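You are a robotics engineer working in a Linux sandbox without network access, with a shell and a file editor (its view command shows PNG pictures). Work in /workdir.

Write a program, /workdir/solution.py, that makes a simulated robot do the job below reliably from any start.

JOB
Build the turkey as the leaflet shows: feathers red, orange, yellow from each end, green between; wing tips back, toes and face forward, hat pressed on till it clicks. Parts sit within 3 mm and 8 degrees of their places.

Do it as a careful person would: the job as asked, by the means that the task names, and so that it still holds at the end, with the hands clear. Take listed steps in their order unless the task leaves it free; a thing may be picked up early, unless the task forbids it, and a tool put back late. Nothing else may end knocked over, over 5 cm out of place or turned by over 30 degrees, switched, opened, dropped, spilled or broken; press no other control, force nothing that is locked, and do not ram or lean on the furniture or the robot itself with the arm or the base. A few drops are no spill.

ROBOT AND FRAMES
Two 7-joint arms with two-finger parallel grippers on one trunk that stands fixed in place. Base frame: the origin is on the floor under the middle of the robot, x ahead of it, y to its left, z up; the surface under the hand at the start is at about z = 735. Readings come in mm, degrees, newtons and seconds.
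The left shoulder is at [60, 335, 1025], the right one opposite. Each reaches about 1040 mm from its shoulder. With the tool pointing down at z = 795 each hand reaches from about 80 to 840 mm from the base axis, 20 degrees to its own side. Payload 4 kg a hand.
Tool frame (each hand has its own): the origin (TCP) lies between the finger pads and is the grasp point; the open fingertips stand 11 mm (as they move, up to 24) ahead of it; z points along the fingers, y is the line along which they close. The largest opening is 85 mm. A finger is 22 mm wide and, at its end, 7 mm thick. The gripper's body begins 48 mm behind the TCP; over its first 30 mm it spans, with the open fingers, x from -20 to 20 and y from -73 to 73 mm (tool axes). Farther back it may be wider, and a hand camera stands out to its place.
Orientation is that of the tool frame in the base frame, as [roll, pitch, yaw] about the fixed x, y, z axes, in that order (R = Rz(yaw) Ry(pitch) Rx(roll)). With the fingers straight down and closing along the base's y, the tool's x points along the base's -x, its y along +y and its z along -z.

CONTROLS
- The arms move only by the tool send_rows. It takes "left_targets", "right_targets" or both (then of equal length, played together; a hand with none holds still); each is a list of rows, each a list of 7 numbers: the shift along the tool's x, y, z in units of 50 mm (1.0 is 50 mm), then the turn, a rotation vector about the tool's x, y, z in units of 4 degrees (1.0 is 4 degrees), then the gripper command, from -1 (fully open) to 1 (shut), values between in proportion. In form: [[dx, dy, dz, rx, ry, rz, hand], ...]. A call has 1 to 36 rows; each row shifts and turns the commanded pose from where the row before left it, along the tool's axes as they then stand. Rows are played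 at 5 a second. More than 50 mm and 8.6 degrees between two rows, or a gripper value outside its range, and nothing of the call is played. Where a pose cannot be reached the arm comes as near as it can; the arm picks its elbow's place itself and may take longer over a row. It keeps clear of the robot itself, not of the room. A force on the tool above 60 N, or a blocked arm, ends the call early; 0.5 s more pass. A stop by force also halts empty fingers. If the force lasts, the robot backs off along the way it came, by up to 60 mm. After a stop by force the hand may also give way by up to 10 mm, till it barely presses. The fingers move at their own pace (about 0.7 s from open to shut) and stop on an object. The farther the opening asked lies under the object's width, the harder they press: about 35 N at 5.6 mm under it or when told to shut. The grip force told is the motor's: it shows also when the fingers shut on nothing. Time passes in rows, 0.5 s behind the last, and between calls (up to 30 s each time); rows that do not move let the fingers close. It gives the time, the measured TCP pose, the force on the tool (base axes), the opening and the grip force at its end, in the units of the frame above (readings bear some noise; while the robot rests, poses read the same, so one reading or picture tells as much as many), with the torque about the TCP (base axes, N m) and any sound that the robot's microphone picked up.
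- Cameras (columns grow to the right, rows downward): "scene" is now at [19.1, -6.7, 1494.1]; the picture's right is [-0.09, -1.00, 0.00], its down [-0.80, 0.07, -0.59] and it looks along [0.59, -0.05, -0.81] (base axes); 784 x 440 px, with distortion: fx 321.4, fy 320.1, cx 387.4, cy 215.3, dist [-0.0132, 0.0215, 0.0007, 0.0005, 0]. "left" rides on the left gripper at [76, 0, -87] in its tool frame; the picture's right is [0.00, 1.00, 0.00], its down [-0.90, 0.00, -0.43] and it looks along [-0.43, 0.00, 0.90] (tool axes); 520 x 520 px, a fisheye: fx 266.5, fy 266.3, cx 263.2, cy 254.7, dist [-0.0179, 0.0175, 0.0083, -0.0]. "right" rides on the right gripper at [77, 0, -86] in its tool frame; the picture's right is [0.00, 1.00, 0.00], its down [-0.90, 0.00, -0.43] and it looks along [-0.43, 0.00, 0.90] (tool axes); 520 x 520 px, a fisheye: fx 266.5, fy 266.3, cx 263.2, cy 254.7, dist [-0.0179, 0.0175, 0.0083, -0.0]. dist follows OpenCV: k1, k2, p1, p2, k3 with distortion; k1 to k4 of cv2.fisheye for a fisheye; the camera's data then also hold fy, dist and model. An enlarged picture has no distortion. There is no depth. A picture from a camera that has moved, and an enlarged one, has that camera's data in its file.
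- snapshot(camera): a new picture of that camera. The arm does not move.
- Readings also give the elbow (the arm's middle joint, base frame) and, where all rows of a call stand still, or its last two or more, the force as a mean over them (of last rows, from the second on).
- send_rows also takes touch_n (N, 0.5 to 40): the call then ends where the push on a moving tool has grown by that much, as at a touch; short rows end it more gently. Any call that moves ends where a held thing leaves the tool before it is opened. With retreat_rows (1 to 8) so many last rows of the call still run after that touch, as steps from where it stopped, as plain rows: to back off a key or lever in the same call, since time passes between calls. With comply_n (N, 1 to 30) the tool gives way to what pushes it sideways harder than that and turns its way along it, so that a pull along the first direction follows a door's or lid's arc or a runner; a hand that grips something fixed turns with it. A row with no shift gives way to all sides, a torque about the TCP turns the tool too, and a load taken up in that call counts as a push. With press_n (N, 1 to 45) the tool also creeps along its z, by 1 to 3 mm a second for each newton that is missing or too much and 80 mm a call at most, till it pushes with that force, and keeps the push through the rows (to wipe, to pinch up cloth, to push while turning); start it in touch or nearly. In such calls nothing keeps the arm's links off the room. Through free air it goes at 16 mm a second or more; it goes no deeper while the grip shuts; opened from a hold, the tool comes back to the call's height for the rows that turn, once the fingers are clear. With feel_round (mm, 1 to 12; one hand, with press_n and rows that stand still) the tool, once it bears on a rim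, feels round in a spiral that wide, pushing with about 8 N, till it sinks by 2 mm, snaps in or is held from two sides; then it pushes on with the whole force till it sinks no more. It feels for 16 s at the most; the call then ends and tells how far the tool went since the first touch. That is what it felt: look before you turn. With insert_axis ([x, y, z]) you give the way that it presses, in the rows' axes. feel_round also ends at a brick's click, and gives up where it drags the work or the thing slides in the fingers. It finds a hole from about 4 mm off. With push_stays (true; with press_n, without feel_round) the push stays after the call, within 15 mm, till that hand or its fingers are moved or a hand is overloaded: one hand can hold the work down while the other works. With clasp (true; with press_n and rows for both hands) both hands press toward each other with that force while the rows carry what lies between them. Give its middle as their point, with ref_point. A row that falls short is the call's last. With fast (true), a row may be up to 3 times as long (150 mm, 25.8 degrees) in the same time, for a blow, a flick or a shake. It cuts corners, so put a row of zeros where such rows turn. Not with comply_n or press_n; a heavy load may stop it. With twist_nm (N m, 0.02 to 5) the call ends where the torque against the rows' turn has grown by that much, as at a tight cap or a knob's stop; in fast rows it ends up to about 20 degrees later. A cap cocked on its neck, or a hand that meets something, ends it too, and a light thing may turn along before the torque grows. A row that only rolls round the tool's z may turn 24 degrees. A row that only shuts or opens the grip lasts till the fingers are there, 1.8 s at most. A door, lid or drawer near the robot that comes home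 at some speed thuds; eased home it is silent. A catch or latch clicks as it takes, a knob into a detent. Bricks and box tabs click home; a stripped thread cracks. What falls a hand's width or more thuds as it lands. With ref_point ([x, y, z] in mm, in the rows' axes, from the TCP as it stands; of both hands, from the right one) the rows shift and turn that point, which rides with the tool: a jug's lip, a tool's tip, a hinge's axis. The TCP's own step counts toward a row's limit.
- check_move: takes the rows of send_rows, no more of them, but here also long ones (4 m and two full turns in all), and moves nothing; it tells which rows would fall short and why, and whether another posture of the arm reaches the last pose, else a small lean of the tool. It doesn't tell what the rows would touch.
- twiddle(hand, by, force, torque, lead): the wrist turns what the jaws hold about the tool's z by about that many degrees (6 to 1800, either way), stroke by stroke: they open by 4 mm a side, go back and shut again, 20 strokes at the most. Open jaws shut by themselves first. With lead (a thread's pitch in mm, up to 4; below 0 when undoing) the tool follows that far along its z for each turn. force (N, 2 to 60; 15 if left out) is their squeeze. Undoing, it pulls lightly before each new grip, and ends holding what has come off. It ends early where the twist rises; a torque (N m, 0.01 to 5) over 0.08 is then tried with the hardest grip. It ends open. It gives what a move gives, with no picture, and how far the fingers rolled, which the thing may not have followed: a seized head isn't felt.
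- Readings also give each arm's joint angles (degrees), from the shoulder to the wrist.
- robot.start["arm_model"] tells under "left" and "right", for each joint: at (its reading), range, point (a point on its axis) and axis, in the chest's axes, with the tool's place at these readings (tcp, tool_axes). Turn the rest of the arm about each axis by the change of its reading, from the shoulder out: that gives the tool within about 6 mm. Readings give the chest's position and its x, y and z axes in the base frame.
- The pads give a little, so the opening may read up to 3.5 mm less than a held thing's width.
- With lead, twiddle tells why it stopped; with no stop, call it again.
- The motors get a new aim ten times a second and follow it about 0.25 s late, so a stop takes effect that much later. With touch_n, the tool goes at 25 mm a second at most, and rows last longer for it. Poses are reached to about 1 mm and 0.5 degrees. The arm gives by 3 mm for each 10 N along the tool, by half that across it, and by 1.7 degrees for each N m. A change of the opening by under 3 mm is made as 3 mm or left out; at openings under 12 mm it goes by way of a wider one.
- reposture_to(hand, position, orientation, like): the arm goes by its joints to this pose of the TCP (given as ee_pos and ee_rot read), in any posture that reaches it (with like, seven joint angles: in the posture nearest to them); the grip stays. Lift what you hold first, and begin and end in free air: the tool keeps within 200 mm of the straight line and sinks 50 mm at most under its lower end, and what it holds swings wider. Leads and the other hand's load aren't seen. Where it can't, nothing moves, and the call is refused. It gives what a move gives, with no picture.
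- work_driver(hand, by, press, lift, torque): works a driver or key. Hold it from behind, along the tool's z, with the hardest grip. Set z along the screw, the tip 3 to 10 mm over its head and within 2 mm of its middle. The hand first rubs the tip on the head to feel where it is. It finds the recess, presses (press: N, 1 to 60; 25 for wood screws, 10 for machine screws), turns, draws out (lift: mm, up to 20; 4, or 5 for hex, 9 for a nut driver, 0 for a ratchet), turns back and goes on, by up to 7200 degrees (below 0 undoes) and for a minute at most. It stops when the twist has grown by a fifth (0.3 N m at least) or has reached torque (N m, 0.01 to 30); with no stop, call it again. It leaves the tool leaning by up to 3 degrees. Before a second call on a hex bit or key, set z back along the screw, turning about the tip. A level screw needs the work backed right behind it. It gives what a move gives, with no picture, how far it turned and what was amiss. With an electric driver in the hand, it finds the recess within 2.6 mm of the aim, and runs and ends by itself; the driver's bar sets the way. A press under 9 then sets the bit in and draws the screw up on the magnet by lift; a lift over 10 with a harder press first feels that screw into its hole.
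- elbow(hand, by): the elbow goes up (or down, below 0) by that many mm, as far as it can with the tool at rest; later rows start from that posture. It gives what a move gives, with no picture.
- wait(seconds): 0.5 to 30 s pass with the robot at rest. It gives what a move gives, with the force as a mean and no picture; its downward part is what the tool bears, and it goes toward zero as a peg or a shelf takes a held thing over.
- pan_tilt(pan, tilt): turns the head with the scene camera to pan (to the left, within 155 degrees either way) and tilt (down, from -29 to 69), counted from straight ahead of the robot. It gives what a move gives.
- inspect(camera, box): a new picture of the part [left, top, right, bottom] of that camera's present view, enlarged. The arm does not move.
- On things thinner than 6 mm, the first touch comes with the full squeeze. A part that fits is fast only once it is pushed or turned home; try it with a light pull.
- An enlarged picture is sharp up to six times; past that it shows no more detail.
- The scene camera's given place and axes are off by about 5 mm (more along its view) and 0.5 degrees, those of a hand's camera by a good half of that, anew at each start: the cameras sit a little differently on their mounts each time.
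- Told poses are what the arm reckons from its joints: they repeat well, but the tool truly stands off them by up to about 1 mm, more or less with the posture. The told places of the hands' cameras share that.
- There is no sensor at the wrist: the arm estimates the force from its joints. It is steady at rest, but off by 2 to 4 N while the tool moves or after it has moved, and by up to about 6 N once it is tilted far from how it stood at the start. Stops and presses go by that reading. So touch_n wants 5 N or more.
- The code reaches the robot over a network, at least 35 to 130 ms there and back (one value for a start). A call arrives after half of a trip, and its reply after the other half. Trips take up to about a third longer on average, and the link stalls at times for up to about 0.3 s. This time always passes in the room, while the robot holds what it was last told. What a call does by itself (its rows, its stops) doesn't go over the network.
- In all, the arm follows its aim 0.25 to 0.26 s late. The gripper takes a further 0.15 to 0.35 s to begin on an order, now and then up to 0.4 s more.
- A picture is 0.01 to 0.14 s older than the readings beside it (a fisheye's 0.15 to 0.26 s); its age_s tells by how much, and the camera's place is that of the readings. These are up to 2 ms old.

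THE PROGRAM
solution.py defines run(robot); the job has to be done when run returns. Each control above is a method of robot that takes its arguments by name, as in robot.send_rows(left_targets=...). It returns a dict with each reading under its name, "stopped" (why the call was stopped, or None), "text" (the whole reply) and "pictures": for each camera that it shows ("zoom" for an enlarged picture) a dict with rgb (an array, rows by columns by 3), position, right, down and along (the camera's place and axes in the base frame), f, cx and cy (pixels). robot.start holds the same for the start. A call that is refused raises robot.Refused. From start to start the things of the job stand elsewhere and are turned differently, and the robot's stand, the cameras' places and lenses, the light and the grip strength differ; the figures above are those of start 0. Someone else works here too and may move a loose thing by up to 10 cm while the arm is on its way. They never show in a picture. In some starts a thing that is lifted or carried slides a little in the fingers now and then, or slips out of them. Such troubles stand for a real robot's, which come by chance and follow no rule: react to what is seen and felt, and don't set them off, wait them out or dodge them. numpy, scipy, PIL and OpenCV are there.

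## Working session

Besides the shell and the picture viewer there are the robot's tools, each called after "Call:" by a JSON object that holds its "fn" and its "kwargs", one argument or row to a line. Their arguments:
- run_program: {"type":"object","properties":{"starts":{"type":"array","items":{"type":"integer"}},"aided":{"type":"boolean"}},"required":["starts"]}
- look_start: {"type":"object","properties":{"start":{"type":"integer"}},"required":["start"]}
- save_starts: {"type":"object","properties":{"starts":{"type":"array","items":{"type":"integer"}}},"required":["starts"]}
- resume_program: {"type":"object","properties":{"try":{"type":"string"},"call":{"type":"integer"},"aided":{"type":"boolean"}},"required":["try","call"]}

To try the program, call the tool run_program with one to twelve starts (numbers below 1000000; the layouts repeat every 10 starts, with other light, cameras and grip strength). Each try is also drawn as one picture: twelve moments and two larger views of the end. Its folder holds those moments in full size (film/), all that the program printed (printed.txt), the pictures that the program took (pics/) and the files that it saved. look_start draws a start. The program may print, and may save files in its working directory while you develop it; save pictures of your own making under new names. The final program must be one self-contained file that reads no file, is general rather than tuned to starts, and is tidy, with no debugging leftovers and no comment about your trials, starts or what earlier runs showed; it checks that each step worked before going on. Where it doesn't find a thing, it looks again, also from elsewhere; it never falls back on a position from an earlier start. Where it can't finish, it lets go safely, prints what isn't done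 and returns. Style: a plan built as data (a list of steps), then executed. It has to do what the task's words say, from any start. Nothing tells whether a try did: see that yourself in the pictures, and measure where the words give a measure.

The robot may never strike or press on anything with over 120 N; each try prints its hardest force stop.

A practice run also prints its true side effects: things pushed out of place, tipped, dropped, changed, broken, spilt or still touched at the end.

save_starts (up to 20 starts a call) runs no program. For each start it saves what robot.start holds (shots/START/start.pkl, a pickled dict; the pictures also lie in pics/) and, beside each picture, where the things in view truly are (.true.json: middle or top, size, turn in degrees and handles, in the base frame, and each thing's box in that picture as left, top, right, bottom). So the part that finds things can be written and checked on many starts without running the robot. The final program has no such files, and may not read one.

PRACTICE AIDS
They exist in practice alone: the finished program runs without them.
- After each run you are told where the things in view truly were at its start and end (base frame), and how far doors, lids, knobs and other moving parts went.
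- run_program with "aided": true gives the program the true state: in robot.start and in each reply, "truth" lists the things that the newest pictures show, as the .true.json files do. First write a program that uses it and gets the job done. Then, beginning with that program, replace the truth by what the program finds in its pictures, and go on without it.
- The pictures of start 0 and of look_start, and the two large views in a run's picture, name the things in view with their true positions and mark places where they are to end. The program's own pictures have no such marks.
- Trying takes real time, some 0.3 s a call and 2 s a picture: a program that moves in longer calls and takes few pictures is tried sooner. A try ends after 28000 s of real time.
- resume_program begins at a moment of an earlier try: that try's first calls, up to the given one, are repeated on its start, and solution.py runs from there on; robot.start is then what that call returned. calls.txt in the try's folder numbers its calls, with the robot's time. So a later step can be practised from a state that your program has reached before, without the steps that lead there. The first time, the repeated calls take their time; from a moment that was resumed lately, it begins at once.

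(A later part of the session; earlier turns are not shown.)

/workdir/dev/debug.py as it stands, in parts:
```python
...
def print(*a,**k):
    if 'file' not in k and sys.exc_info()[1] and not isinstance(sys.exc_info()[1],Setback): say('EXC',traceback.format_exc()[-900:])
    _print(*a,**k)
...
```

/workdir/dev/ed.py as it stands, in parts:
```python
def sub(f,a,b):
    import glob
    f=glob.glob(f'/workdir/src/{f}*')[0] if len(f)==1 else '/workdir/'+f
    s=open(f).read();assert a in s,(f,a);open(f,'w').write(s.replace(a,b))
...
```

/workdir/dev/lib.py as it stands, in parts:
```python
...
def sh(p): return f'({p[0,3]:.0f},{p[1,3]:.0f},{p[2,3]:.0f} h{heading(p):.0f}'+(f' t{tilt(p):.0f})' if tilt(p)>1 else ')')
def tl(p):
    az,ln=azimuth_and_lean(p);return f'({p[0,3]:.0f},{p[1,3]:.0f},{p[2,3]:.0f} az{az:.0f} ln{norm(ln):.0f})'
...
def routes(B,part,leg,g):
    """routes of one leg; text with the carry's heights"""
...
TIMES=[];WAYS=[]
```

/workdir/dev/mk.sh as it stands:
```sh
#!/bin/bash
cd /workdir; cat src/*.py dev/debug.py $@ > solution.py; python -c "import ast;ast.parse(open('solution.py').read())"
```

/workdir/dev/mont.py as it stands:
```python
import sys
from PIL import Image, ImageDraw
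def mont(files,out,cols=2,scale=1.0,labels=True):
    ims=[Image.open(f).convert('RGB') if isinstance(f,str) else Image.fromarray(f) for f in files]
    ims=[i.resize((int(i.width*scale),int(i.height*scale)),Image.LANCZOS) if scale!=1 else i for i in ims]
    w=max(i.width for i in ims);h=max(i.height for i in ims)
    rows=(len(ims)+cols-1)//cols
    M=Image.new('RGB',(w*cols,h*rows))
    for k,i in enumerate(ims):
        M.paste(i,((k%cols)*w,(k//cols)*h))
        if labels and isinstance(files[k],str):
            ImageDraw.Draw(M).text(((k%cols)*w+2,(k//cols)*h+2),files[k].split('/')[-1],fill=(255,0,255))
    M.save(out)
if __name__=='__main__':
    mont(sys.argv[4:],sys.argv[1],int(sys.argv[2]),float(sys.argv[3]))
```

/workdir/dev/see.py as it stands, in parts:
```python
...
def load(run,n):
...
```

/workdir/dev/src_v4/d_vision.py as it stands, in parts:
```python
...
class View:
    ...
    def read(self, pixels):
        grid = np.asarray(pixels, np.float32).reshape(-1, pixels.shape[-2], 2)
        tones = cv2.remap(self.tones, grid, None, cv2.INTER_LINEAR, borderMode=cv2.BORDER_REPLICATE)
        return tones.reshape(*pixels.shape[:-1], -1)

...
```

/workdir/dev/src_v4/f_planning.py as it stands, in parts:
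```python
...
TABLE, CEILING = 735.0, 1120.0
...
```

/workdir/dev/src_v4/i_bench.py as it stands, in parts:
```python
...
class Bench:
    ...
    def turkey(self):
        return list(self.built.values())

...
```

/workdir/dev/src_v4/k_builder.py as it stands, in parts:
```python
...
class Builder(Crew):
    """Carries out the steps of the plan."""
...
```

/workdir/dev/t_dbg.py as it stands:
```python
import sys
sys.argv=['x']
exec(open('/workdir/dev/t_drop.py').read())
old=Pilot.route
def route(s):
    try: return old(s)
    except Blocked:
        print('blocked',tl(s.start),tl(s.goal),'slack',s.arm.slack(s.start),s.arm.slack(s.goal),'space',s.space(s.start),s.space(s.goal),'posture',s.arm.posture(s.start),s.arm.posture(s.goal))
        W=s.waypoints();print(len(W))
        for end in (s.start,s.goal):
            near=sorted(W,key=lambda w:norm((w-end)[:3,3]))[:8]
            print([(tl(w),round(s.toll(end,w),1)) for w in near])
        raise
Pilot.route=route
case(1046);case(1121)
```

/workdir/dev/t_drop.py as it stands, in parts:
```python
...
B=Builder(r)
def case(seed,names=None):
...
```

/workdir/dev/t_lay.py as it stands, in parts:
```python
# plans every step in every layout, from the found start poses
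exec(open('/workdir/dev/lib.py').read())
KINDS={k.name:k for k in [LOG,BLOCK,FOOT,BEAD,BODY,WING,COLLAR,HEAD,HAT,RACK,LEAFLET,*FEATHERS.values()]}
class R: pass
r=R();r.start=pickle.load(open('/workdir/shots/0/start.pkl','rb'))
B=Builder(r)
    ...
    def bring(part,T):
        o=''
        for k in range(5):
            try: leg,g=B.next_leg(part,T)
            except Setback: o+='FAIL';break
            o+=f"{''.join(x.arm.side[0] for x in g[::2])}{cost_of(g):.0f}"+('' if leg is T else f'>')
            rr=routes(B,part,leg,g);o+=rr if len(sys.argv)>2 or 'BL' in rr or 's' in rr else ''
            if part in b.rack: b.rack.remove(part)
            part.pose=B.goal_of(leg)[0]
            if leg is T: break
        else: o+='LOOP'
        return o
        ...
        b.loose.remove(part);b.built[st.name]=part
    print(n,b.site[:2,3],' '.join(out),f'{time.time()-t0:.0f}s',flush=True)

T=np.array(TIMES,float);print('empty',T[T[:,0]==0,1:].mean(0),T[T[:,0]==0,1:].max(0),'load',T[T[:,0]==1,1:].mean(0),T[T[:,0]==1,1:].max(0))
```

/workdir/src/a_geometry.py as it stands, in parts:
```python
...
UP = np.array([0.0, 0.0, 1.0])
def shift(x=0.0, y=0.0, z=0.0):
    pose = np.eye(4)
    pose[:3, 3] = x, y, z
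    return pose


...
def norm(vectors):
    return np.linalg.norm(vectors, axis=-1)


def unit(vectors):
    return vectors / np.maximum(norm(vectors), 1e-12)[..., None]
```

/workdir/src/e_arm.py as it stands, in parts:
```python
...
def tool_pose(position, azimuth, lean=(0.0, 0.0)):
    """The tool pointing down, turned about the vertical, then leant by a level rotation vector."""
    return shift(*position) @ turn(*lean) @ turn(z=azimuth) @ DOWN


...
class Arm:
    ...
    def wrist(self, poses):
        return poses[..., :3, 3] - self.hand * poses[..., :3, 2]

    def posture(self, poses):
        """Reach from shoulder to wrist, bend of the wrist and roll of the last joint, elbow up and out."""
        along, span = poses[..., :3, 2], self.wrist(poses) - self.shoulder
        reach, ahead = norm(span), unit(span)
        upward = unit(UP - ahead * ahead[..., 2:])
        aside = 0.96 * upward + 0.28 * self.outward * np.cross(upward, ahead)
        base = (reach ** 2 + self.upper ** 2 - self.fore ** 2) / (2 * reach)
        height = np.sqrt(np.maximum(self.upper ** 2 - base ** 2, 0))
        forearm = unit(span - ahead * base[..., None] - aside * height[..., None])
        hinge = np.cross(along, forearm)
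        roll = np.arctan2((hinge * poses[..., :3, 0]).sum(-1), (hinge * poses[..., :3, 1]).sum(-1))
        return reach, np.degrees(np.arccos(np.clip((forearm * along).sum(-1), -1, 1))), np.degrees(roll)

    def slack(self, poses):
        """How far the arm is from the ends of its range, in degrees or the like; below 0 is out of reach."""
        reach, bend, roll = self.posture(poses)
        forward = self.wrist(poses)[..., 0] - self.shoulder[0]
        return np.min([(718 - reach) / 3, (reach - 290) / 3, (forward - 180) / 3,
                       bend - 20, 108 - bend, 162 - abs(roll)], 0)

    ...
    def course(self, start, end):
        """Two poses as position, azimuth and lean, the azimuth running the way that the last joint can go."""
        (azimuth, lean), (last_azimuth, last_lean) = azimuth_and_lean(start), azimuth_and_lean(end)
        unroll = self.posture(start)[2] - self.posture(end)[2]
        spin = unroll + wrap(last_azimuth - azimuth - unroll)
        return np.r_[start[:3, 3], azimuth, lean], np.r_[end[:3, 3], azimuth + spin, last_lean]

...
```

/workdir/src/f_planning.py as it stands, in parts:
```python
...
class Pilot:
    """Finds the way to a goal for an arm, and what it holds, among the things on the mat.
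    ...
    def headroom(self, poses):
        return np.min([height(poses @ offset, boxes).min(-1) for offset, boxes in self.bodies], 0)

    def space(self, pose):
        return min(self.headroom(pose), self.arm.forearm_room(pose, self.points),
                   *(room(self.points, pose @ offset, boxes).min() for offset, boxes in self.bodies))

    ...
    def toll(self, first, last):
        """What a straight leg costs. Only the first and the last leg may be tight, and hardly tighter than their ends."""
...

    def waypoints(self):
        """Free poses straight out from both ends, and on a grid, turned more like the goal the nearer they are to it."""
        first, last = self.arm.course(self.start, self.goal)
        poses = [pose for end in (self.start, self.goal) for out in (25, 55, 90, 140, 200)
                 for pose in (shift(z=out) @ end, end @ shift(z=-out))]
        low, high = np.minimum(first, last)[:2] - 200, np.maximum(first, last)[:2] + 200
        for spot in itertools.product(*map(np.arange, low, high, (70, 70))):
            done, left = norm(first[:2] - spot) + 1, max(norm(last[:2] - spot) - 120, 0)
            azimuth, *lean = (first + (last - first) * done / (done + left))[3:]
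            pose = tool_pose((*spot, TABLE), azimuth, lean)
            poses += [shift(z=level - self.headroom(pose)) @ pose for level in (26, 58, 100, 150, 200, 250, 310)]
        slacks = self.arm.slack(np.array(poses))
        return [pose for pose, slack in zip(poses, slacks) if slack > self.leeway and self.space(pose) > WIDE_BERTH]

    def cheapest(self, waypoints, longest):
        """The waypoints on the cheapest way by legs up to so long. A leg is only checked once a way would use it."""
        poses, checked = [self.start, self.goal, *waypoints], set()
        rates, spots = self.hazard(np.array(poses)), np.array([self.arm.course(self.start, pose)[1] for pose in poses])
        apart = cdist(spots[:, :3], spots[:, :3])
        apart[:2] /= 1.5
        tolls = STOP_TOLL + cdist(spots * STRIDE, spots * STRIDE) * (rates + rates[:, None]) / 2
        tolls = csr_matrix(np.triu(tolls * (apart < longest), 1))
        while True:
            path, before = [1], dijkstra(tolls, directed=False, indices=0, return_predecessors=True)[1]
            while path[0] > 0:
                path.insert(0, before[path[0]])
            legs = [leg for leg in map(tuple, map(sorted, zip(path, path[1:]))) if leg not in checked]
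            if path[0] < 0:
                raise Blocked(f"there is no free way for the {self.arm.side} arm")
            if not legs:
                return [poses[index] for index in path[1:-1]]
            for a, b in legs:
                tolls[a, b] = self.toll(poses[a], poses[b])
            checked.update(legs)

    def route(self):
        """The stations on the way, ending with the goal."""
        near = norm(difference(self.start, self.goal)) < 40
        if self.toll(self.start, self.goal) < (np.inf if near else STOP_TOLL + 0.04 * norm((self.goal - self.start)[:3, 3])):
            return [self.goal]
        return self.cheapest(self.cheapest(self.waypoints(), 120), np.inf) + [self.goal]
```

```bash
cd /workdir && cat > /tmp/e.py <<'EOF'
from ed import *
between('f','    def waypoints(self):','    def cheapest(self, waypoints, longest):','''    def waypoints(self, leanings):
        """Free poses straight out from both ends, and on a grid, turned more like the goal the nearer they are to it."""
        first, last = self.arm.course(self.start, self.goal)
        poses = [pose for end in (self.start, self.goal) for out in (25, 55, 90, 140, 200)
                 for pose in (shift(z=out) @ end, end @ shift(z=-out))]
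        low, high = np.minimum(first, last)[:2] - 200, np.maximum(first, last)[:2] + 200
        for *spot, leaning in itertools.product(*map(np.arange, low, high, (70, 70)), leanings):
            done, left = norm(first[:2] - spot) + 1, max(norm(last[:2] - spot) - 120, 0)
            between = first + (last - first) * done / (done + left)
            pose = tool_pose((*spot, TABLE), between[3], leaning * between[4:])
            poses += [shift(z=level - self.headroom(pose)) @ pose for level in (26, 58, 100, 150, 200, 250, 310)]
        slacks = self.arm.slack(np.array(poses))
        return [pose for pose, slack in zip(poses, slacks) if slack > self.leeway and self.space(pose) > WIDE_BERTH]

''')
sub('f','''        return self.cheapest(self.cheapest(self.waypoints(), 120), np.inf) + [self.goal]
''','''        try:
            way = self.cheapest(self.waypoints([1]), 120)
        except Blocked:
            way = self.cheapest(self.waypoints([1, 0.5, 0]), 120)
        return self.cheapest(way, np.inf) + [self.goal]
''')
EOF
PYTHONPATH=dev python /tmp/e.py && cat dev/ed.py && sed -i 's/W=s.waypoints()/W=s.waypoints([1])/' dev/t_dbg.py && python dev/t_dbg.py
```

```text
def sub(f,a,b):
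    import glob
    f=glob.glob(f'/workdir/src/{f}*')[0] if len(f)==1 else '/workdir/'+f
    s=open(f).read();assert a in s,(f,a);open(f,'w').write(s.replace(a,b))
def between(f,a,b,new):
    import glob
    f=glob.glob(f'/workdir/src/{f}*')[0] if len(f)==1 else '/workdir/'+f
    s=open(f).read();i=s.index(a);j=s.index(b,i) if b else len(s);open(f,'w').write(s[:i]+new+s[j:])
blocked (771,-523,802 az-31 ln55) (575,-122,777 az-90 ln35) slack 8.242592106815088 17.9406980380975 space 19.47661254031175 13.966750120530605 posture (np.float64(487.2220173176938), np.float64(28.24259210681509), np.float64(-1.4221560372531297)) (np.float64(515.235057103886), np.float64(37.9406980380975), np.float64(-112.20934707752852))
392
[('(751,-519,817 az-31 ln55)', np.float64(4.8)), ('(771,-523,827 az-31 ln55)', np.float64(4.9)), ('(771,-523,857 az-31 ln55)', np.float64(8.3)), ('(727,-515,834 az-31 ln55)', np.float64(7.2)), ('(771,-523,892 az-31 ln55)', np.float64(14.2)), ('(699,-510,854 az-31 ln55)', np.float64(11.0)), ('(865,-443,814 az-48 ln39)', inf), ('(865,-513,887 az-43 ln43)', inf)]
[('(575,-136,797 az-90 ln35)', np.float64(6.1)), ('(575,-122,802 az-90 ln35)', np.float64(6.0)), ('(585,-93,789 az-90 ln35)', np.float64(7.7)), ('(585,-163,789 az-90 ln35)', np.float64(9.1)), ('(585,-93,821 az-90 ln35)', np.float64(8.9)), ('(575,-122,832 az-90 ln35)', np.float64(9.1)), ('(575,-153,822 az-90 ln35)', np.float64(9.1)), ('(585,-163,821 az-90 ln35)', np.float64(9.8))]
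1046 L0 right foot (789,-526,768 h73 t90) r11/w22>t0 BLOCKEDcr0/w22 11s
1121 L2 left wing (801,-299,768 h-15 t167) r10/w12>t90 l4/w12>t0 l3/w12 12s
```

```bash
cd /workdir && cat > dev/t_dbg.py <<'EOF'
import sys
sys.argv=['x']
exec(open('/workdir/dev/t_drop.py').read())
old=Pilot.cheapest
def ch(s,W,longest):
    try: r=old(s,W,longest);print(len(W),longest,[tl(w) for w in r]);return r
    except Blocked:
        print('blocked',len(W),longest)
        if len(W)<30:
            P=[s.start]+W+[s.goal]
            print([(round(s.toll(a,b),1),round(s.toll(b,a),1)) for a,b in zip(P,P[1:])])
        raise
Pilot.cheapest=ch
case(1046)
EOF
python dev/t_dbg.py
```

```text
209 120 ['(440,-460,1019 az-69 ln29)', '(510,-390,969 az-55 ln38)', '(580,-460,916 az-36 ln51)']
3 inf ['(510,-390,969 az-55 ln38)']
blocked 392 120
blocked 1208 120
337 120 ['(458,-244,819 az-51 ln0)', '(388,-244,787 az-45 ln0)', '(318,-174,787 az-34 ln0)', '(318,-104,787 az-22 ln0)', '(318,-34,819 az-11 ln0)', '(318,36,819 az-11 ln0)']
6 inf ['(458,-244,819 az-51 ln0)', '(318,-174,787 az-34 ln0)', '(318,36,819 az-11 ln0)']
354 120 ['(300,30,859 az-26 ln0)', '(300,-40,859 az-34 ln0)', '(300,-110,859 az-47 ln0)', '(300,-180,859 az-61 ln0)', '(300,-250,909 az-75 ln0)', '(300,-320,959 az-89 ln0)', '(300,-390,1009 az-104 ln0)']
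7 inf ['(300,30,859 az-26 ln0)']
1046 L0 right foot (789,-526,768 h73 t90) r11/w22>t0 BLOCKEDcr0/w22 11s
```

```bash
cd /workdir && cat > dev/t_dbg.py <<'EOF'
import sys
sys.argv=['x']
exec(open('/workdir/dev/t_drop.py').read())
old=Pilot.cheapest
def ch(s,W,longest):
    try: return old(s,W,longest)
    except Blocked:
        if len(W)>1000:
            print([(t.kind.name,sh(t.pose)) for t in B.bench.things if t not in B.bench.turkey[1:]])
            import collections
            C=collections.defaultdict(list)
            for w in W: C[(round(w[0,3]),round(w[1,3]))].append(w)
            xs=sorted({k[0] for k,v in C.items() if len(v)>2});ys=sorted({k[1] for k,v in C.items() if len(v)>2})
            print(ys)
            for x in xs: print(x,[len(C[x,y]) for y in ys])
            for e in (s.start,s.goal):
                seen=[e];front=[e];rest=list(W)
                while front and len(seen)<150:
                    a=front.pop()
                    for w in [w for w in rest if norm((w-a)[:3,3])<120]:
                        if np.isfinite(s.toll(a,w)): seen.append(w);front.append(w);rest=[r for r in rest if r is not w]
                print(len(seen),[tl(w) for w in seen[:12]])
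        raise
Pilot.cheapest=ch
case(1046)
EOF
python dev/t_dbg.py
```

```text
[('leaflet', '(801,-100,736 h-90)'), ('rack', '(600,106,735 h-109)'), ('body', '(450,-500,733 h108)'), ('head', '(410,-326,735 h-47)'), ('hat', '(695,-508,734 h0)'), ('foot', '(789,-526,768 h73 t90)'), ('foot', '(667,-226,735 h65)'), ('bead', '(913,-369,735 h3)'), ('bead', '(474,-225,735 h12)'), ('wing', '(632,-280,735 h-108)'), ('wing', '(540,-237,735 h35)'), ('collar', '(620,-463,735 h8)'), ('log slice', '(390,30,735 h-101)')]
[-723, -653, -583, -523, -513, -443, -373, -303, -233, -163, -122, -93, -23, 47]
375 [7, 7, 16, 0, 17, 17, 16, 17, 18, 18, 0, 12, 11, 11]
445 [10, 14, 13, 0, 12, 16, 15, 18, 18, 20, 0, 9, 6, 6]
515 [10, 16, 16, 0, 15, 18, 21, 20, 18, 21, 0, 21, 14, 11]
575 [0, 0, 0, 0, 0, 0, 0, 0, 0, 0, 5, 0, 0, 0]
585 [9, 16, 15, 0, 17, 20, 21, 18, 19, 21, 0, 21, 18, 17]
655 [6, 13, 13, 0, 15, 17, 21, 18, 18, 21, 0, 20, 18, 13]
725 [2, 7, 9, 0, 10, 15, 19, 19, 17, 17, 0, 15, 11, 9]
771 [0, 0, 0, 3, 0, 0, 0, 0, 0, 0, 0, 0, 0, 0]
795 [0, 3, 8, 0, 8, 10, 13, 9, 8, 6, 0, 3, 2, 1]
865 [0, 1, 5, 0, 7, 9, 7, 1, 0, 0, 0, 0, 0, 0]
935 [0, 0, 0, 0, 4, 4, 1, 0, 0, 0, 0, 0, 0, 0]
9 ['(771,-523,802 az-31 ln55)', '(771,-523,827 az-31 ln55)', '(751,-519,817 az-31 ln55)', '(771,-523,857 az-31 ln55)', '(727,-515,834 az-31 ln55)', '(771,-523,892 az-31 ln55)', '(699,-510,854 az-31 ln55)', '(659,-502,883 az-31 ln55)', '(610,-493,917 az-31 ln55)']
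154 ['(575,-122,777 az-90 ln35)', '(575,-122,802 az-90 ln35)', '(575,-136,797 az-90 ln35)', '(575,-122,832 az-90 ln35)', '(575,-153,822 az-90 ln35)', '(575,-122,867 az-90 ln35)', '(575,-173,850 az-90 ln35)', '(515,-163,789 az-90 ln35)', '(515,-163,821 az-90 ln35)', '(515,-163,863 az-90 ln35)', '(515,-163,801 az-90 ln18)', '(515,-163,833 az-90 ln18)']
1046 L0 right foot (789,-526,768 h73 t90) r11/w22>t0 BLOCKEDcr0/w22 13s
```

```bash
cd /workdir && cat > dev/t_dbg.py <<'EOF'
exec(open('/workdir/dev/lib.py').read())
import re
class R: pass
r=R();r.start=pickle.load(open('/workdir/shots/0/start.pkl','rb'))
B=Builder(r)
def j5(self,poses):
    along, span = poses[..., :3, 2], self.wrist(poses) - self.shoulder
    reach, ahead = norm(span), unit(span)
    upward = unit(UP - ahead * ahead[..., 2:])
    aside = 0.96 * upward + 0.28 * self.outward * np.cross(upward, ahead)
    base = (reach ** 2 + self.upper ** 2 - self.fore ** 2) / (2 * reach)
    height = np.sqrt(np.maximum(self.upper ** 2 - base ** 2, 0))
    forearm = unit(span - ahead * base[..., None] - aside * height[..., None])
    hinge = unit(np.cross(along, forearm))
    return np.degrees(np.arccos((hinge*np.cross(ahead,aside)).sum(-1)))
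src=open('dev/t_lay.py').read().split('\n',2)[2].replace("rr=routes(B,part,leg,g)","rr='';J.extend((round(j5(x.arm,x.tool)),round(x.arm.posture(x.tool)[1]),st.name if 'st' in globals() else '',i) for i,x in enumerate(g))").replace("print(n,","0 and print(n,").split('T=np.array(TIMES')[0]
J=[]
exec(src)
print(sorted(J,reverse=True)[:25])
EOF
python dev/t_dbg.py "range(10)"
```

```text
[(122, 35, 'feather 1', 0), (120, 33, 'feather 1', 0), (108, 34, 'left bead', 1), (94, 32, 'feather 1', 1), (91, 28, 'feather 1', 1), (64, 60, 'left foot', 1), (62, 20, 'feather 1', 1), (59, 81, 'left wing', 1), (59, 29, 'right foot', 1), (54, 77, 'feather 2', 0), (51, 71, 'feather 7', 0), (46, 57, 'feather 1', 0), (46, 48, 'feather 1', 0), (46, 42, 'feather 1', 0), (45, 55, 'collar', 1), (44, 69, 'left bead', 1), (42, 65, 'feather 1', 0), (42, 62, 'left bead', 1), (42, 61, 'right bead', 1), (42, 41, 'left wing', 1), (42, 40, 'left wing', 1), (41, 41, 'left wing', 1), (41, 41, 'left wing', 1), (40, 29, 'left bead', 1), (39, 78, 'left bead', 1)]
```

```bash
cd /workdir && cat > /tmp/e.py <<'EOF'
from ed import *
sub('e','''        """Reach from shoulder to wrist, bend of the wrist and roll of the last joint, elbow up and out."""''',
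'''        """With the elbow up and out: reach to the wrist, its bend, the last joint's roll and the forearm's twist."""''')
sub('e','''        return reach, np.degrees(np.arccos(np.clip((forearm * along).sum(-1), -1, 1))), np.degrees(roll)
''','''        bend, twist = np.arccos(np.clip([(forearm * along).sum(-1), (unit(hinge) * np.cross(ahead, aside)).sum(-1)], -1, 1))
        return reach, *np.degrees([bend, roll, twist])
''')
sub('e','''        reach, bend, roll = self.posture(poses)
''','''        reach, bend, roll, twist = self.posture(poses)
''')
sub('e','''                       bend - 20, 108 - bend, 162 - abs(roll)], 0)''','''                       bend * np.sin(np.radians(twist.clip(90))) - 20, 108 - bend, 162 - abs(roll)], 0)''')
EOF
PYTHONPATH=dev python /tmp/e.py && sed -n 1,89p src/a_geometry.py && python dev/t_drop.py 1046 1 && python dev/t_lay.py "[0]"
```

```text
"""Builds the table turkey as its leaflet shows.

Every part is a small polygon model.  Parts are found by matching the models' edges to
camera pictures, carried over on paths that are checked against the arm's joints and the
things on the table, lined up with their places by eye, and pushed home by feel.
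Lengths are in mm, angles in degrees; a pose is a 4 x 4 matrix.
"""
import contextlib
import functools
import itertools
import math
import re
from dataclasses import dataclass, field, replace

import cv2
import numpy as np
from scipy.sparse import csr_matrix
from scipy.sparse.csgraph import dijkstra
from scipy.spatial import ConvexHull, cKDTree
from scipy.spatial.distance import cdist
from scipy.spatial.transform import Rotation

# ----------------------------------------------------------------------------- poses

UP = np.array([0.0, 0.0, 1.0])


def shift(x=0.0, y=0.0, z=0.0):
    pose = np.eye(4)
    pose[:3, 3] = x, y, z
    return pose


def turn(x=0.0, y=0.0, z=0.0):
    """The rotation by a rotation vector in degrees."""
    pose = np.eye(4)
    pose[:3, :3] = cv2.Rodrigues(np.radians(np.array([x, y, z], float)))[0]
    return pose


def nudge(vector):
    """The pose made of a shift and a rotation vector."""
    return shift(*vector[:3]) @ turn(*vector[3:])


def difference(start, end):
    """The nudge, in the axes of start, that leads to end."""
    step = inverse(start) @ end
    return np.r_[step[:3, 3], Rotation.from_matrix(step[:3, :3]).as_rotvec(degrees=True)]


def inverse(pose):
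    back = np.eye(4)
    back[:3, :3] = pose[:3, :3].T
    back[:3, 3] = -pose[:3, :3].T @ pose[:3, 3]
    return back


def apply(pose, points):
    return np.asarray(points, float) @ pose[:3, :3].T + pose[:3, 3]


def placed(pose, position):
    """The pose's orientation at another position."""
    moved = pose.copy()
    moved[:3, 3] = position
    return moved


def tilt(pose):
    return math.degrees(math.acos(np.clip(pose[2, 2], -1, 1)))


def heading(pose):
    return math.degrees(math.atan2(pose[1, 0], pose[0, 0]))


def wrap(angle):
    return (angle + 180.0) % 360.0 - 180.0


def norm(vectors):
    return np.linalg.norm(vectors, axis=-1)


def unit(vectors):
    return vectors / np.maximum(norm(vectors), 1e-12)[..., None]


1046 L0 right foot (789,-526,768 h73 t90) r15/w22>t0 r0/w22 8s
0 [390.  30.] clear body:r0 loce:r0 tack:l1 fe 1:r3 fe 7:l2 fe 2:l1 fe 6:l1 fe 3:l1 fe 5:l1 fe 4:l0 riot:r0 leot:r1 riad:r0 lead:r7 body:r1 ring:r3 leng:r3 coar:r0 head:r4 haat:r1 50s
empty [0.32 1.18] [1.59 2.  ] load [0.99 4.1 ] [1.79 6.  ]
```

```bash
cd /workdir && grep -n "twist" src/e_arm.py && grep -n "leanings" src/f_planning.py && ls runs | tail -3 && (timeout 500 python dev/t_lay.py "[1,2,3,4,5]" > /tmp/lay_a.txt 2>&1 & timeout 500 python dev/t_lay.py "[6,7,8,9]" > /tmp/lay_b.txt 2>&1; wait; cat /tmp/lay_a.txt /tmp/lay_b.txt)
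```

```text
149:        """With the elbow up and out: reach to the wrist, its bend, the last joint's roll and the forearm's twist."""
159:        bend, twist = np.arccos(np.clip([(forearm * along).sum(-1), (unit(hinge) * np.cross(ahead, aside)).sum(-1)], -1, 1))
160:        return reach, *np.degrees([bend, roll, twist])
164:        reach, bend, roll, twist = self.posture(poses)
167:                       bend * np.sin(np.radians(twist.clip(90))) - 20, 108 - bend, 162 - abs(roll)], 0)
215:            raise Setback(f"the {part.kind.name} has twisted in the fingers")
257:    def waypoints(self, leanings):
263:        for *spot, leaning in itertools.product(*map(np.arange, low, high, (70, 70)), leanings):
027_start13
027_start16
027_start19
1 [430. -90.] clear bead:r0 clear wing:r0 loce:l0 tack:l8 fe 1:l5>l1 fe 7:l2 fe 2:l2 fe 6:l1 fe 3:l1 fe 5:l1 fe 4:l1 riot:r0 leot:r1 riad:r0 lead:r1 body:r1 ring:r3 leng:r1>l3 coar:l0 head:r2 haat:r1 73s
2 [ 470. -110.] clear foot:r1 clear bead:r0 loce:r1 tack:l1 fe 1:r5 fe 7:l2 fe 2:r2 fe 6:l1 fe 3:r1 fe 5:l1 fe 4:l1 riot:r1 leot:r1 riad:r0 lead:r8 body:r1 ring:r3 leng:r4 coar:r0 head:r12>r0 haat:r1 49s
3 [410. -50.] clear wing:r0 loce:l0 tack:l1 fe 1:r7 fe 7:l2 fe 2:l2 fe 6:l1 fe 3:l1 fe 5:l1 fe 4:l0 riot:r1 leot:r7 riad:r0 lead:r5 body:r1 ring:r3 leng:r3 coar:r0 head:r0 haat:r1 49s
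4 [ 450. -110.] clear wing:r0 loce:r0 tack:l2 fe 1:r3 fe 7:l3 fe 2:r2 fe 6:l1 fe 3:r1 fe 5:l1 fe 4:l1 riot:r1 leot:r1 riad:r0 lead:r1 body:r1 ring:l3 leng:r3 coar:l0 head:r1 haat:r2 41s
5 [470.  50.] clear body:l0 loce:r1 tack:l5 fe 1:r3 fe 7:l4 fe 2:r2 fe 6:l1 fe 3:l1 fe 5:l1 fe 4:l2 riot:r1 leot:r2 riad:r2 lead:r1 body:l1 ring:r2 leng:r5>r2 coar:r1 head:r0 haat:r1 40s
empty [0.33 1.23] [2.11 3.  ] load [1.06 3.96] [2.35 7.  ]
6 [ 410. -110.] clear body:l0 clear bead:r0 clear coll:r0 loce:l0 tack:l1 fe 1:r4 fe 7:l2 fe 2:l2 fe 6:l1 fe 3:l1 fe 5:l1 fe 4:l1 riot:r1 leot:r1 riad:r0 lead:r1 body:l1 ring:r3 leng:l3 coar:r0 head:r10 haat:r1 52s
7 [ 450. -110.] clear head:r0 clear bead:l0 loce:r1 tack:l8 fe 1:r4 fe 7:l2 fe 2:r2 fe 6:l1 fe 3:r1 fe 5:l1 fe 4:l1 riot:r0 leot:r2 riad:r0 lead:r1 body:r1 ring:r3 leng:r4>l3 coar:r4 head:r0 haat:r1 48s
8 [ 510. -110.] clear body:r0 clear bead:r0 clear coll:r0 loce:r1 tack:l9 fe 1:r3 fe 7:l3 fe 2:r3 fe 6:l2 fe 3:r2 fe 5:l1 fe 4:l2 riot:r0 leot:r7>r1 riad:r0 lead:r6 body:r1 ring:l10>r3 leng:r3 coar:r0 head:r0 haat:r1 48s
9 [390. -30.] clear body:r0 loce:l0 tack:l1 fe 1:l6 fe 7:l2 fe 2:l2 fe 6:l1 fe 3:l1 fe 5:l1 fe 4:l0 riot:l5 leot:r1 riad:r0 lead:r1 body:l1 ring:r2 leng:r3 coar:r2 head:r0 haat:l1 42s
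empty [0.33 1.28] [1.81 3.  ] load [0.98 3.84] [1.76 6.  ]
```

```bash
cd /workdir && dev/mk.sh && grep -c CHAOS solution.py && grep -n "^RESUME" solution.py && tail -3 solution.py | cut -c1-150
```

```text
4
2573:RESUME=None;CHAOS={};CUR=[None]
    return _travel(s,arm,goal,alone)
Crew.travel=travel
wrap_method(Builder,'press',after=lambda s,r,c,arm,t,k:say('  pressed',arm.force,difference(s.tool_for(arm,t,0),arm.pose)))
```

Call:
{"fn": "run_program", "kwargs": {
  "starts": [20,21,25,27]
}}

```text
start 20: the program ran to its end; ended at 542 s after 161 calls; force stops 0; side effects: none; picture: runs/028_start20/film.png
truly, at the start (base frame, mm): log slice middle [613.0, -93.0, 768.0], turned -92.0 degrees; tail block middle [709.0, 172.0, 789.0], turned -75.0 degrees; tail feather middle [567.0, 117.0, 788.0], turned -109.0 degrees; tail feather middle [613.0, 77.0, 788.0], turned -109.0 degrees; tail feather middle [552.0, 75.0, 788.0], turned -109.0 degrees; tail feather middle [598.0, 36.0, 788.0], turned -109.0 degrees; tail feather middle [641.0, 161.0, 788.0], turned -109.0 degrees; tail feather middle [581.0, 158.0, 788.0], turned -109.0 degrees; tail feather middle [627.0, 119.0, 788.0], turned -109.0 degrees; turkey foot middle [670.0, -230.0, 740.0], turned 65.0 degrees; leg bead middle [904.0, -368.0, 744.0], turned 94.0 degrees; turkey wing middle [526.0, -227.0, 751.0], turned 126.0 degrees; turkey foot middle [707.0, -429.0, 740.0], turned -26.0 degrees; leg bead middle [466.0, -225.0, 744.0], turned -2.0 degrees; turkey wing middle [635.0, -283.0, 751.0], turned -18.0 degrees; turkey body middle [433.0, -39.0, 774.0], turned 108.0 degrees
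truly, at the end (base frame, mm): log slice middle [613.0, -93.0, 768.0], turned -92.0 degrees; tail block middle [709.0, 172.0, 789.0], turned -75.0 degrees; tail feather middle [567.0, 117.0, 788.0], turned -109.0 degrees; tail feather middle [613.0, 77.0, 788.0], turned -109.0 degrees; tail feather middle [552.0, 75.0, 788.0], turned -109.0 degrees; tail feather middle [598.0, 36.0, 788.0], turned -109.0 degrees; tail feather middle [641.0, 161.0, 788.0], turned -109.0 degrees; tail feather middle [581.0, 158.0, 788.0], turned -109.0 degrees; tail feather middle [627.0, 119.0, 788.0], turned -109.0 degrees; turkey foot middle [670.0, -230.0, 740.0], turned 65.0 degrees; leg bead middle [904.0, -368.0, 744.0], turned 94.0 degrees; turkey wing middle [526.0, -227.0, 751.0], turned 126.0 degrees; turkey foot middle [707.0, -429.0, 740.0], turned -26.0 degrees; leg bead middle [466.0, -225.0, 744.0], turned -2.0 degrees; turkey wing middle [635.0, -283.0, 751.0], turned -18.0 degrees; turkey body middle [433.0, -39.0, 774.0], turned 108.0 degrees
Stopped: the log slice is nowhere to be seen.
Not done: log slice, tail block, feather 1, feather 7, feather 2, feather 6, feather 3, feather 5, feather 4, right foot, left foot, right bead, left bead, body, right wing, left wing, collar, head, hat.

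start 21: the program ran to its end; ended at 1145 s after 469 calls; force stops 0; side effects: none; picture: runs/028_start21/film.png
truly, at the start (base frame, mm): log slice middle [632.0, 39.0, 768.0], turned -80.0 degrees; tail block middle [797.0, 352.0, 789.0], turned -90.0 degrees; tail feather middle [479.0, 272.0, 788.0], turned -119.0 degrees; tail feather middle [517.0, 225.0, 788.0], turned -119.0 degrees; tail feather middle [458.0, 233.0, 788.0], turned -119.0 degrees; tail feather middle [496.0, 187.0, 788.0], turned -119.0 degrees; tail feather middle [560.0, 303.0, 788.0], turned -119.0 degrees; tail feather middle [500.0, 310.0, 788.0], turned -119.0 degrees; tail feather middle [538.0, 264.0, 788.0], turned -119.0 degrees; turkey foot middle [574.0, -118.0, 740.0], turned -126.0 degrees; leg bead middle [501.0, -34.0, 744.0], turned -157.0 degrees; turkey wing middle [721.0, -130.0, 751.0], turned 151.0 degrees; turkey foot middle [584.0, -236.0, 740.0], turned -150.0 degrees; leg bead middle [608.0, -351.0, 744.0], turned -167.0 degrees; turkey wing middle [502.0, -182.0, 751.0], turned 126.0 degrees; turkey body middle [470.0, 85.0, 774.0], turned 22.0 degrees
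truly, at the end (base frame, mm): log slice middle [429.0, -91.0, 768.0], turned -117.0 degrees; tail block middle [470.0, -112.0, 799.0], turned 64.0 degrees; tail feather middle [434.0, -185.0, 831.0], turned -116.0 degrees; tail feather middle [443.0, -168.0, 859.0], turned -116.0 degrees; tail feather middle [455.0, -143.0, 878.0], turned 64.0 degrees; tail feather middle [471.0, -111.0, 885.0], turned 64.0 degrees; tail feather middle [486.0, -80.0, 878.0], turned 64.0 degrees; tail feather middle [498.0, -55.0, 859.0], turned 64.0 degrees; tail feather middle [509.0, -39.0, 831.0], turned 64.0 degrees; turkey foot middle [409.0, -62.0, 762.0], turned -117.0 degrees; leg bead middle [421.0, -67.0, 776.0], turned -95.0 degrees; turkey wing middle [441.0, -56.0, 812.0], turned -27.0 degrees; turkey foot middle [394.0, -91.0, 762.0], turned -117.0 degrees; leg bead middle [405.0, -98.0, 776.0], turned 28.0 degrees; turkey wing middle [408.0, -119.0, 812.0], turned -27.0 degrees; turkey body middle [414.0, -82.0, 824.0], turned -117.0 degrees
Setback: the wing has shifted too far in the fingers.
Setback: reposture_to was refused: it found no way there; nothing moved.
The turkey is built.

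start 25: the program ran to its end; ended at 1125 s after 470 calls; force stops 0; side effects: none; picture: runs/028_start25/film.png
truly, at the start (base frame, mm): log slice middle [718.0, -160.0, 768.0], turned -176.0 degrees; tail block middle [800.0, 181.0, 789.0], turned -80.0 degrees; tail feather middle [669.0, 150.0, 788.0], turned -102.0 degrees; tail feather middle [719.0, 117.0, 788.0], turned -102.0 degrees; tail feather middle [660.0, 107.0, 788.0], turned -102.0 degrees; tail feather middle [710.0, 74.0, 788.0], turned -102.0 degrees; tail feather middle [737.0, 203.0, 788.0], turned -102.0 degrees; tail feather middle [678.0, 193.0, 788.0], turned -102.0 degrees; tail feather middle [728.0, 160.0, 788.0], turned -102.0 degrees; turkey foot middle [754.0, -422.0, 740.0], turned 59.0 degrees; leg bead middle [689.0, -576.0, 744.0], turned 149.0 degrees; turkey wing middle [946.0, -366.0, 751.0], turned -154.0 degrees; turkey foot middle [753.0, -354.0, 740.0], turned 150.0 degrees; leg bead middle [826.0, -376.0, 744.0], turned 143.0 degrees; turkey wing middle [662.0, -397.0, 751.0], turned 90.0 degrees; turkey body middle [564.0, 67.0, 774.0], turned 63.0 degrees
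truly, at the end (base frame, mm): log slice middle [470.0, 52.0, 768.0], turned -99.0 degrees; tail block middle [516.0, 44.0, 799.0], turned -99.0 degrees; tail feather middle [502.0, -36.0, 831.0], turned 81.0 degrees; tail feather middle [505.0, -18.0, 859.0], turned 81.0 degrees; tail feather middle [522.0, 79.0, 878.0], turned 81.0 degrees; tail feather middle [516.0, 44.0, 885.0], turned -100.0 degrees; tail feather middle [509.0, 10.0, 878.0], turned 81.0 degrees; tail feather middle [526.0, 106.0, 859.0], turned 81.0 degrees; tail feather middle [529.0, 125.0, 831.0], turned 81.0 degrees; turkey foot middle [442.0, 73.0, 762.0], turned -99.0 degrees; leg bead middle [450.0, 38.0, 776.0], turned -114.0 degrees; turkey wing middle [459.0, 19.0, 812.0], turned -9.0 degrees; turkey foot middle [437.0, 41.0, 762.0], turned -102.0 degrees; leg bead middle [455.0, 72.0, 776.0], turned 130.0 degrees; turkey wing middle [470.0, 88.0, 812.0], turned -9.0 degrees; turkey body middle [453.0, 55.0, 824.0], turned -99.0 degrees
Setback: reposture_to was refused: it found no way there; nothing moved.
Setback: reposture_to was refused: it found no way there; nothing moved.
Setback: reposture_to was refused: it found no way there; nothing moved.
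Setback: the jaws did not shut squarely on the foot.
The turkey is built.

start 27: the program ran to its end; ended at 1008 s after 414 calls; force stops 0; side effects: none; picture: runs/028_start27/film.png
truly, at the start (base frame, mm): log slice middle [674.0, -44.0, 768.0], turned -116.0 degrees; tail block middle [816.0, 284.0, 789.0], turned -96.0 degrees; tail feather middle [582.0, 208.0, 788.0], turned -107.0 degrees; tail feather middle [629.0, 171.0, 788.0], turned -107.0 degrees; tail feather middle [569.0, 166.0, 788.0], turned -107.0 degrees; tail feather middle [617.0, 129.0, 788.0], turned -107.0 degrees; tail feather middle [654.0, 256.0, 788.0], turned -107.0 degrees; tail feather middle [594.0, 250.0, 788.0], turned -107.0 degrees; tail feather middle [642.0, 213.0, 788.0], turned -107.0 degrees; turkey foot middle [736.0, -291.0, 740.0], turned -61.0 degrees; leg bead middle [758.0, -224.0, 744.0], turned -167.0 degrees; turkey wing middle [888.0, -271.0, 751.0], turned 53.0 degrees; turkey foot middle [678.0, -215.0, 740.0], turned -139.0 degrees; leg bead middle [424.0, -143.0, 744.0], turned -169.0 degrees; turkey wing middle [603.0, -378.0, 751.0], turned -94.0 degrees; turkey body middle [589.0, -233.0, 774.0], turned 37.0 degrees
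truly, at the end (base frame, mm): log slice middle [448.0, -111.0, 768.0], turned -118.0 degrees; tail block middle [488.0, -132.0, 799.0], turned 62.0 degrees; tail feather middle [451.0, -205.0, 831.0], turned 62.0 degrees; tail feather middle [459.0, -188.0, 859.0], turned 62.0 degrees; tail feather middle [472.0, -163.0, 878.0], turned 62.0 degrees; tail feather middle [489.0, -132.0, 885.0], turned -117.0 degrees; tail feather middle [505.0, -101.0, 878.0], turned -118.0 degrees; tail feather middle [518.0, -77.0, 859.0], turned 62.0 degrees; tail feather middle [526.0, -60.0, 831.0], turned -118.0 degrees; turkey foot middle [412.0, -112.0, 762.0], turned -115.0 degrees; leg bead middle [424.0, -118.0, 776.0], turned 143.0 degrees; turkey wing middle [428.0, -139.0, 812.0], turned -28.0 degrees; turkey foot middle [428.0, -82.0, 762.0], turned -117.0 degrees; leg bead middle [440.0, -87.0, 776.0], turned -17.0 degrees; turkey wing middle [460.0, -77.0, 812.0], turned -28.0 degrees; turkey body middle [433.0, -102.0, 824.0], turned -118.0 degrees
Setback: the wing has shifted too far in the fingers.
The turkey is built.
```

```bash
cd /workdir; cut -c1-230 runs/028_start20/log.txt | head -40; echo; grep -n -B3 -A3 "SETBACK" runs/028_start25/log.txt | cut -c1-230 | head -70
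```

```text
search v 1 missing ['log slice', 'foot']
calib left True [ 6.   2.7 -2.1 -0.   0.4 -0.1]
calib right True [ 1.7  2.1  2.3 -0.1  0.2 -0. ]
 guesses v 2 log slice [] call 18 t=42 real=40
 guesses v 3 log slice [] call 20 t=49 real=46
 guesses v 4 log slice [] call 22 t=54 real=51
 guesses v 5 log slice [] call 24 t=60 real=58
 guesses v 6 log slice [] call 26 t=66 real=67
 guesses v 7 log slice [] call 28 t=74 real=74
 guesses v 8 log slice ['(863,-134,819 h-73 t90)'] call 30 t=78 real=82
 examine v 9 log slice (863,-134,819 h-73 t90) -> None 0.07 call 32 t=88 real=90
 guesses v 10 log slice [] call 34 t=95 real=98
 guesses v 11 log slice [] call 36 t=104 real=105
 guesses v 12 log slice [] call 38 t=112 real=112
 guesses v 13 log slice [] call 40 t=122 real=121
 guesses v 14 log slice [] call 42 t=130 real=128
 guesses v 15 log slice [] call 44 t=140 real=140
 guesses v 16 log slice [] call 47 t=156 real=155
 guesses v 17 log slice [] call 49 t=164 real=166
 guesses v 18 log slice [] call 52 t=181 real=176
 guesses v 19 log slice [] call 54 t=190 real=183
 guesses v 20 log slice [] call 57 t=199 real=190
 guesses v 21 log slice [] call 59 t=205 real=198
 guesses v 22 log slice [] call 62 t=216 real=204
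 guesses v 23 log slice [] call 64 t=218 real=206
 guesses v 24 log slice [] call 67 t=225 real=211
 guesses v 25 log slice [] call 69 t=234 real=221
 guesses v 26 log slice [] call 72 t=250 real=230
 guesses v 27 log slice [] call 74 t=255 real=234
 guesses v 28 log slice [] call 77 t=266 real=241
 guesses v 29 log slice [] call 79 t=270 real=244
 guesses v 30 foot [] call 84 t=277 real=252
 guesses v 31 foot [] call 86 t=284 real=258
 guesses v 32 foot ['(657,-226,735 h65)'] call 88 t=289 real=262
 examine v 33 foot (657,-226,735 h65) -> (657,-225,735 h65) 0.66 call 92 t=298 real=271
site (390,30,735 h-101) ['body']
== log slice call 92 t=298 real=271
 guesses v 34 log slice [] call 97 t=309 real=281
 guesses v 35 log slice [] call 99 t=316 real=287
 guesses v 36 log slice [] call 101 t=321 real=292

62- leg yellow feather (660,107,740 h-102) -> feather 3 l c=0.8 w=6 (660,110,818 az78 ln15) (509,2,907 az81 ln7) cpu=1 call 144
63-  locate v26 yellow feather (660,106,740 h-102) moved [-0.  -0.6  0. ] 1deg s=0.67 r=0.00 
64-  take off=[-0.3 -0.3 -0.4 -0.  -0.  -0.1] w=6.0 F=[1.4 0.5 1. ]
65:SETBACK the left arm fell short call 152 t=359 real=322 ['run', 'work', 'do', 'build_in', 'bring', 'travel', 'travel', 'move']
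66-  STOW left [175.5, -73.1, 94.8, 60.5, 69.1, 90.9, 44.8]
67:SETBACK reposture_to was refused: it found no way there; nothing moved call 153 t=360 real=324 ['do', 'build_in', 'bring', 'travel', 'travel', 'stow', 'call']
68-RECOVER call 153 t=360 real=324
69-  PUT DOWN left call 153 t=360 real=324
70:SETBACK the left arm fell short call 155 t=362 real=326 ['run', 'work', 'recover', 'free_hands', 'put_down', 'travel', 'travel', 'move']
71-  STOW left [175.3, -71.5, 95.7, 60.3, 67.5, 90.0, 42.4]
72:SETBACK reposture_to was refused: it found no way there; nothing moved call 156 t=362 real=327 ['recover', 'free_hands', 'put_down', 'travel', 'travel', 'stow', 'call']
73-RECOVER call 156 t=362 real=327
74-  PUT DOWN left call 156 t=362 real=327
75:SETBACK the left arm fell short call 158 t=364 real=329 ['run', 'work', 'recover', 'free_hands', 'put_down', 'travel', 'travel', 'move']
76-  STOW left [175.3, -69.5, 98.0, 60.2, 65.0, 88.2, 38.4]
77:SETBACK reposture_to was refused: it found no way there; nothing moved call 159 t=365 real=330 ['recover', 'free_hands', 'put_down', 'travel', 'travel', 'stow', 'call']
78-RECOVER call 159 t=365 real=330
79-  PUT DOWN left call 159 t=365 real=330
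80:SETBACK the left arm fell short call 161 t=367 real=332 ['run', 'work', 'recover', 'free_hands', 'put_down', 'travel', 'travel', 'move']
81-  STOW left [175.6, -71.8, 90.9, 59.5, 71.3, 92.5, 33.6]
82-review v 27 []
83-inspect v 28 [] call 183 t=426 real=382
--
111-== right foot call 234 t=532 real=493
112- leg foot (750,-372,735 h150) -> right foot r c=1.2 w=22.0 (749,-374,761 az-120 ln0) (457,71,789 az-9 ln0) cpu=1 call 234
113-  locate v40 foot (746,-366,735 h150) moved [-4.1  5.7 -0. ] 0deg s=0.64 r=0.51 
114:SETBACK the jaws did not shut squarely on the foot call 241 t=553 real=507 ['run', 'work', 'do', 'build_in', 'bring', 'pick', 'take']
115-RECOVER call 241 t=553 real=507
116-review v 41 [('foot', '(780,-289,735 h152)')]
117-inspect v 42 [] call 256 t=582 real=531
```

```bash
cd /workdir && grep -n -B4 -A4 "SETBACK" runs/028_start21/log.txt | cut -c1-230 | head -50; grep -n -B6 -A3 "SETBACK" runs/028_start27/log.txt | cut -c1-230 | head -30
```

```text
11- leg wing (515,-193,735 h37) -> (507,-284,735 h37) r c=0.5 w=12 (511,-188,767 az-53 ln5) (503,-279,767 az-53 ln5) cpu=0 call 26
12-  locate v4 wing (510,-192,735 h36) moved [-5.   0.8  0. ] 0deg s=0.64 r=0.57 
13-  take off=[0.2 0.3 0.4 0.3 0.4 0.1] w=12.1 F=[ 1.7 -1.8 -2.5]
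14-  measure v5 part [ 4.   0.5 -9.8 -0.4 -2.6  0.2] s=0.47/0.67
15:SETBACK the wing has shifted too far in the fingers call 35 t=82 real=73 ['run', 'run', 'work', 'do', 'lay_log', 'bring', 'insert', 'line_up']
16-RECOVER call 35 t=82 real=73
17-  PUT DOWN right call 35 t=82 real=73
18-    call 37 send_rows stopped=stopped in row 18 (right hand): the force on the tool changed by as much as was asked; the commanded pose now  
19-review v 6 []
--
177-== collar call 381 t=892 real=962
178- leg collar (637,215,735 h118) -> collar l c=0.2 w=43.3 (637,215,759 az-137 ln0) (414,-82,865 az-12 ln0) cpu=1 call 381
179-  locate v73 collar (637,215,735 h118) moved [-0.2 -0.7  0. ] 0deg s=0.81 r=0.76 
180-  take off=[-0.7  0.1 -0.2  0.1 -0.3  0. ] w=41.7 F=[2.9 0.  3.2]
181:SETBACK the left arm fell short call 391 t=926 real=989 ['run', 'work', 'do', 'build_in', 'bring', 'travel', 'travel', 'move']
182-  STOW left [175.3, -67.2, 91.1, 98.3, 67.3, 85.1, 87.4]
183:SETBACK reposture_to was refused: it found no way there; nothing moved call 392 t=928 real=992 ['do', 'build_in', 'bring', 'travel', 'travel', 'stow', 'call']
184-RECOVER call 392 t=928 real=992
185-  PUT DOWN left call 392 t=928 real=992
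186-review v 74 []
187-inspect v 75 [] call 411 t=986 real=1038
143-  misfit [0.4 0.2 0.7]
144-== left wing call 304 t=721 real=744
145- leg wing (878,-275,735 h-38) -> (431,90,735 h30) r c=3.9 w=12 (878,-275,765 az-128 ln35) (431,90,765 az-60 ln35) cpu=1 call 304
146-  locate v59 wing (879,-282,735 h-37) moved [ 1.3 -7.3  0. ] 1deg s=0.68 r=0.65 
147-  take off=[-0.1 -0.1 -0.1 -0.   0.  -0.4] w=12.0 F=[1.4 0.3 0.2]
148-  measure v60 part [ 4.6  0.1 -2.5 -0.4  0.5  0.2] s=0.54/0.50
149:SETBACK the wing has shifted too far in the fingers call 316 t=760 real=782 ['run', 'run', 'work', 'do', 'build_in', 'bring', 'insert', 'line_up']
150-RECOVER call 316 t=760 real=782
151-  PUT DOWN right call 316 t=760 real=782
152-review v 61 []
```

```bash
cd /workdir && ls runs/028_start25 | head -30 | tr '\n' ' '; sed -n 140,153p runs/028_start25/calls.txt | cut -c1-260; python dev/see.py 028_start20 "1" 1 0.75; cat dev/see.py | head -30
```

```text
calls.txt film film.png log.txt pics printed.txt r153.pkl r156.pkl r159.pkl r241.pkl s105.pkl s124.pkl s14.pkl s144.pkl s183.pkl s201.pkl s216.pkl s234.pkl s256.pkl s275.pkl s292.pkl s308.pkl s325.pkl s344.pkl s369.pkl s408.pkl s427.pkl s443.pkl s48.pkl s65.pkl 140 337.4 s inspect
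141 339.7 s send_rows
142 341.8 s send_rows
143 341.9 s inspect
144 341.9 s inspect
145 346.9 s send_rows
146 346.9 s inspect
147 348.4 s send_rows
148 352.9 s send_rows
149 354.2 s send_rows
150 356.2 s send_rows
151 358.0 s send_rows
152 358.7 s send_rows
153 359.7 s send_rows
# python dev/see.py RUNDIR "n,n,.." [cols] [scale] [raw] -> dev/m.png
exec(open('/workdir/dev/lib.py').read())
KINDS={k.name:k for k in [LOG,BLOCK,FOOT,BEAD,BODY,WING,COLLAR,HEAD,HAT,RACK,LEAFLET,*FEATHERS.values()]};KINDS['full rack']=FULL_RACK
def load(run,n):
    d=pickle.load(open(glob.glob(f'/workdir/runs/{run}*')[0]+f'/v{n:03d}.pkl','rb'))
    views=[View(tone_of(cv2.imdecode(j,1)),p,f,c,s) for j,p,f,c,s in d['views']]
    scene=[];w=85
    for k,p in d['scene']:
        if isinstance(k,tuple):
            if k[0]=='pads': w=round(k[1]*2)/2
            scene.append(Thing(gripper_kinds(w)[('pads','holders','hand').index(k[0])],p))
        else: scene.append(Thing(KINDS[k],p))
    return views,scene,[scene[i] for i in d['marked']],d['extra']
if __name__=='__main__' and sys.argv[0].endswith('see.py'):
    ims=[]
    for n in eval('['+sys.argv[2]+']'):
        views,scene,marked,_=load(sys.argv[1],n)
        for v in views:
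            im=overlay(v,marked if len(sys.argv)<6 else [],scene)
            if im.shape[1]==784: im=im[:,132:652]
            im=im.copy();cv2.putText(im,str(n),(4,16),0,0.6,(255,0,0),2);ims.append(im)
    mont(ims,'/workdir/dev/m.png',int(sys.argv[3]) if len(sys.argv)>3 else 3,float(sys.argv[4]) if len(sys.argv)>4 else 1)
```

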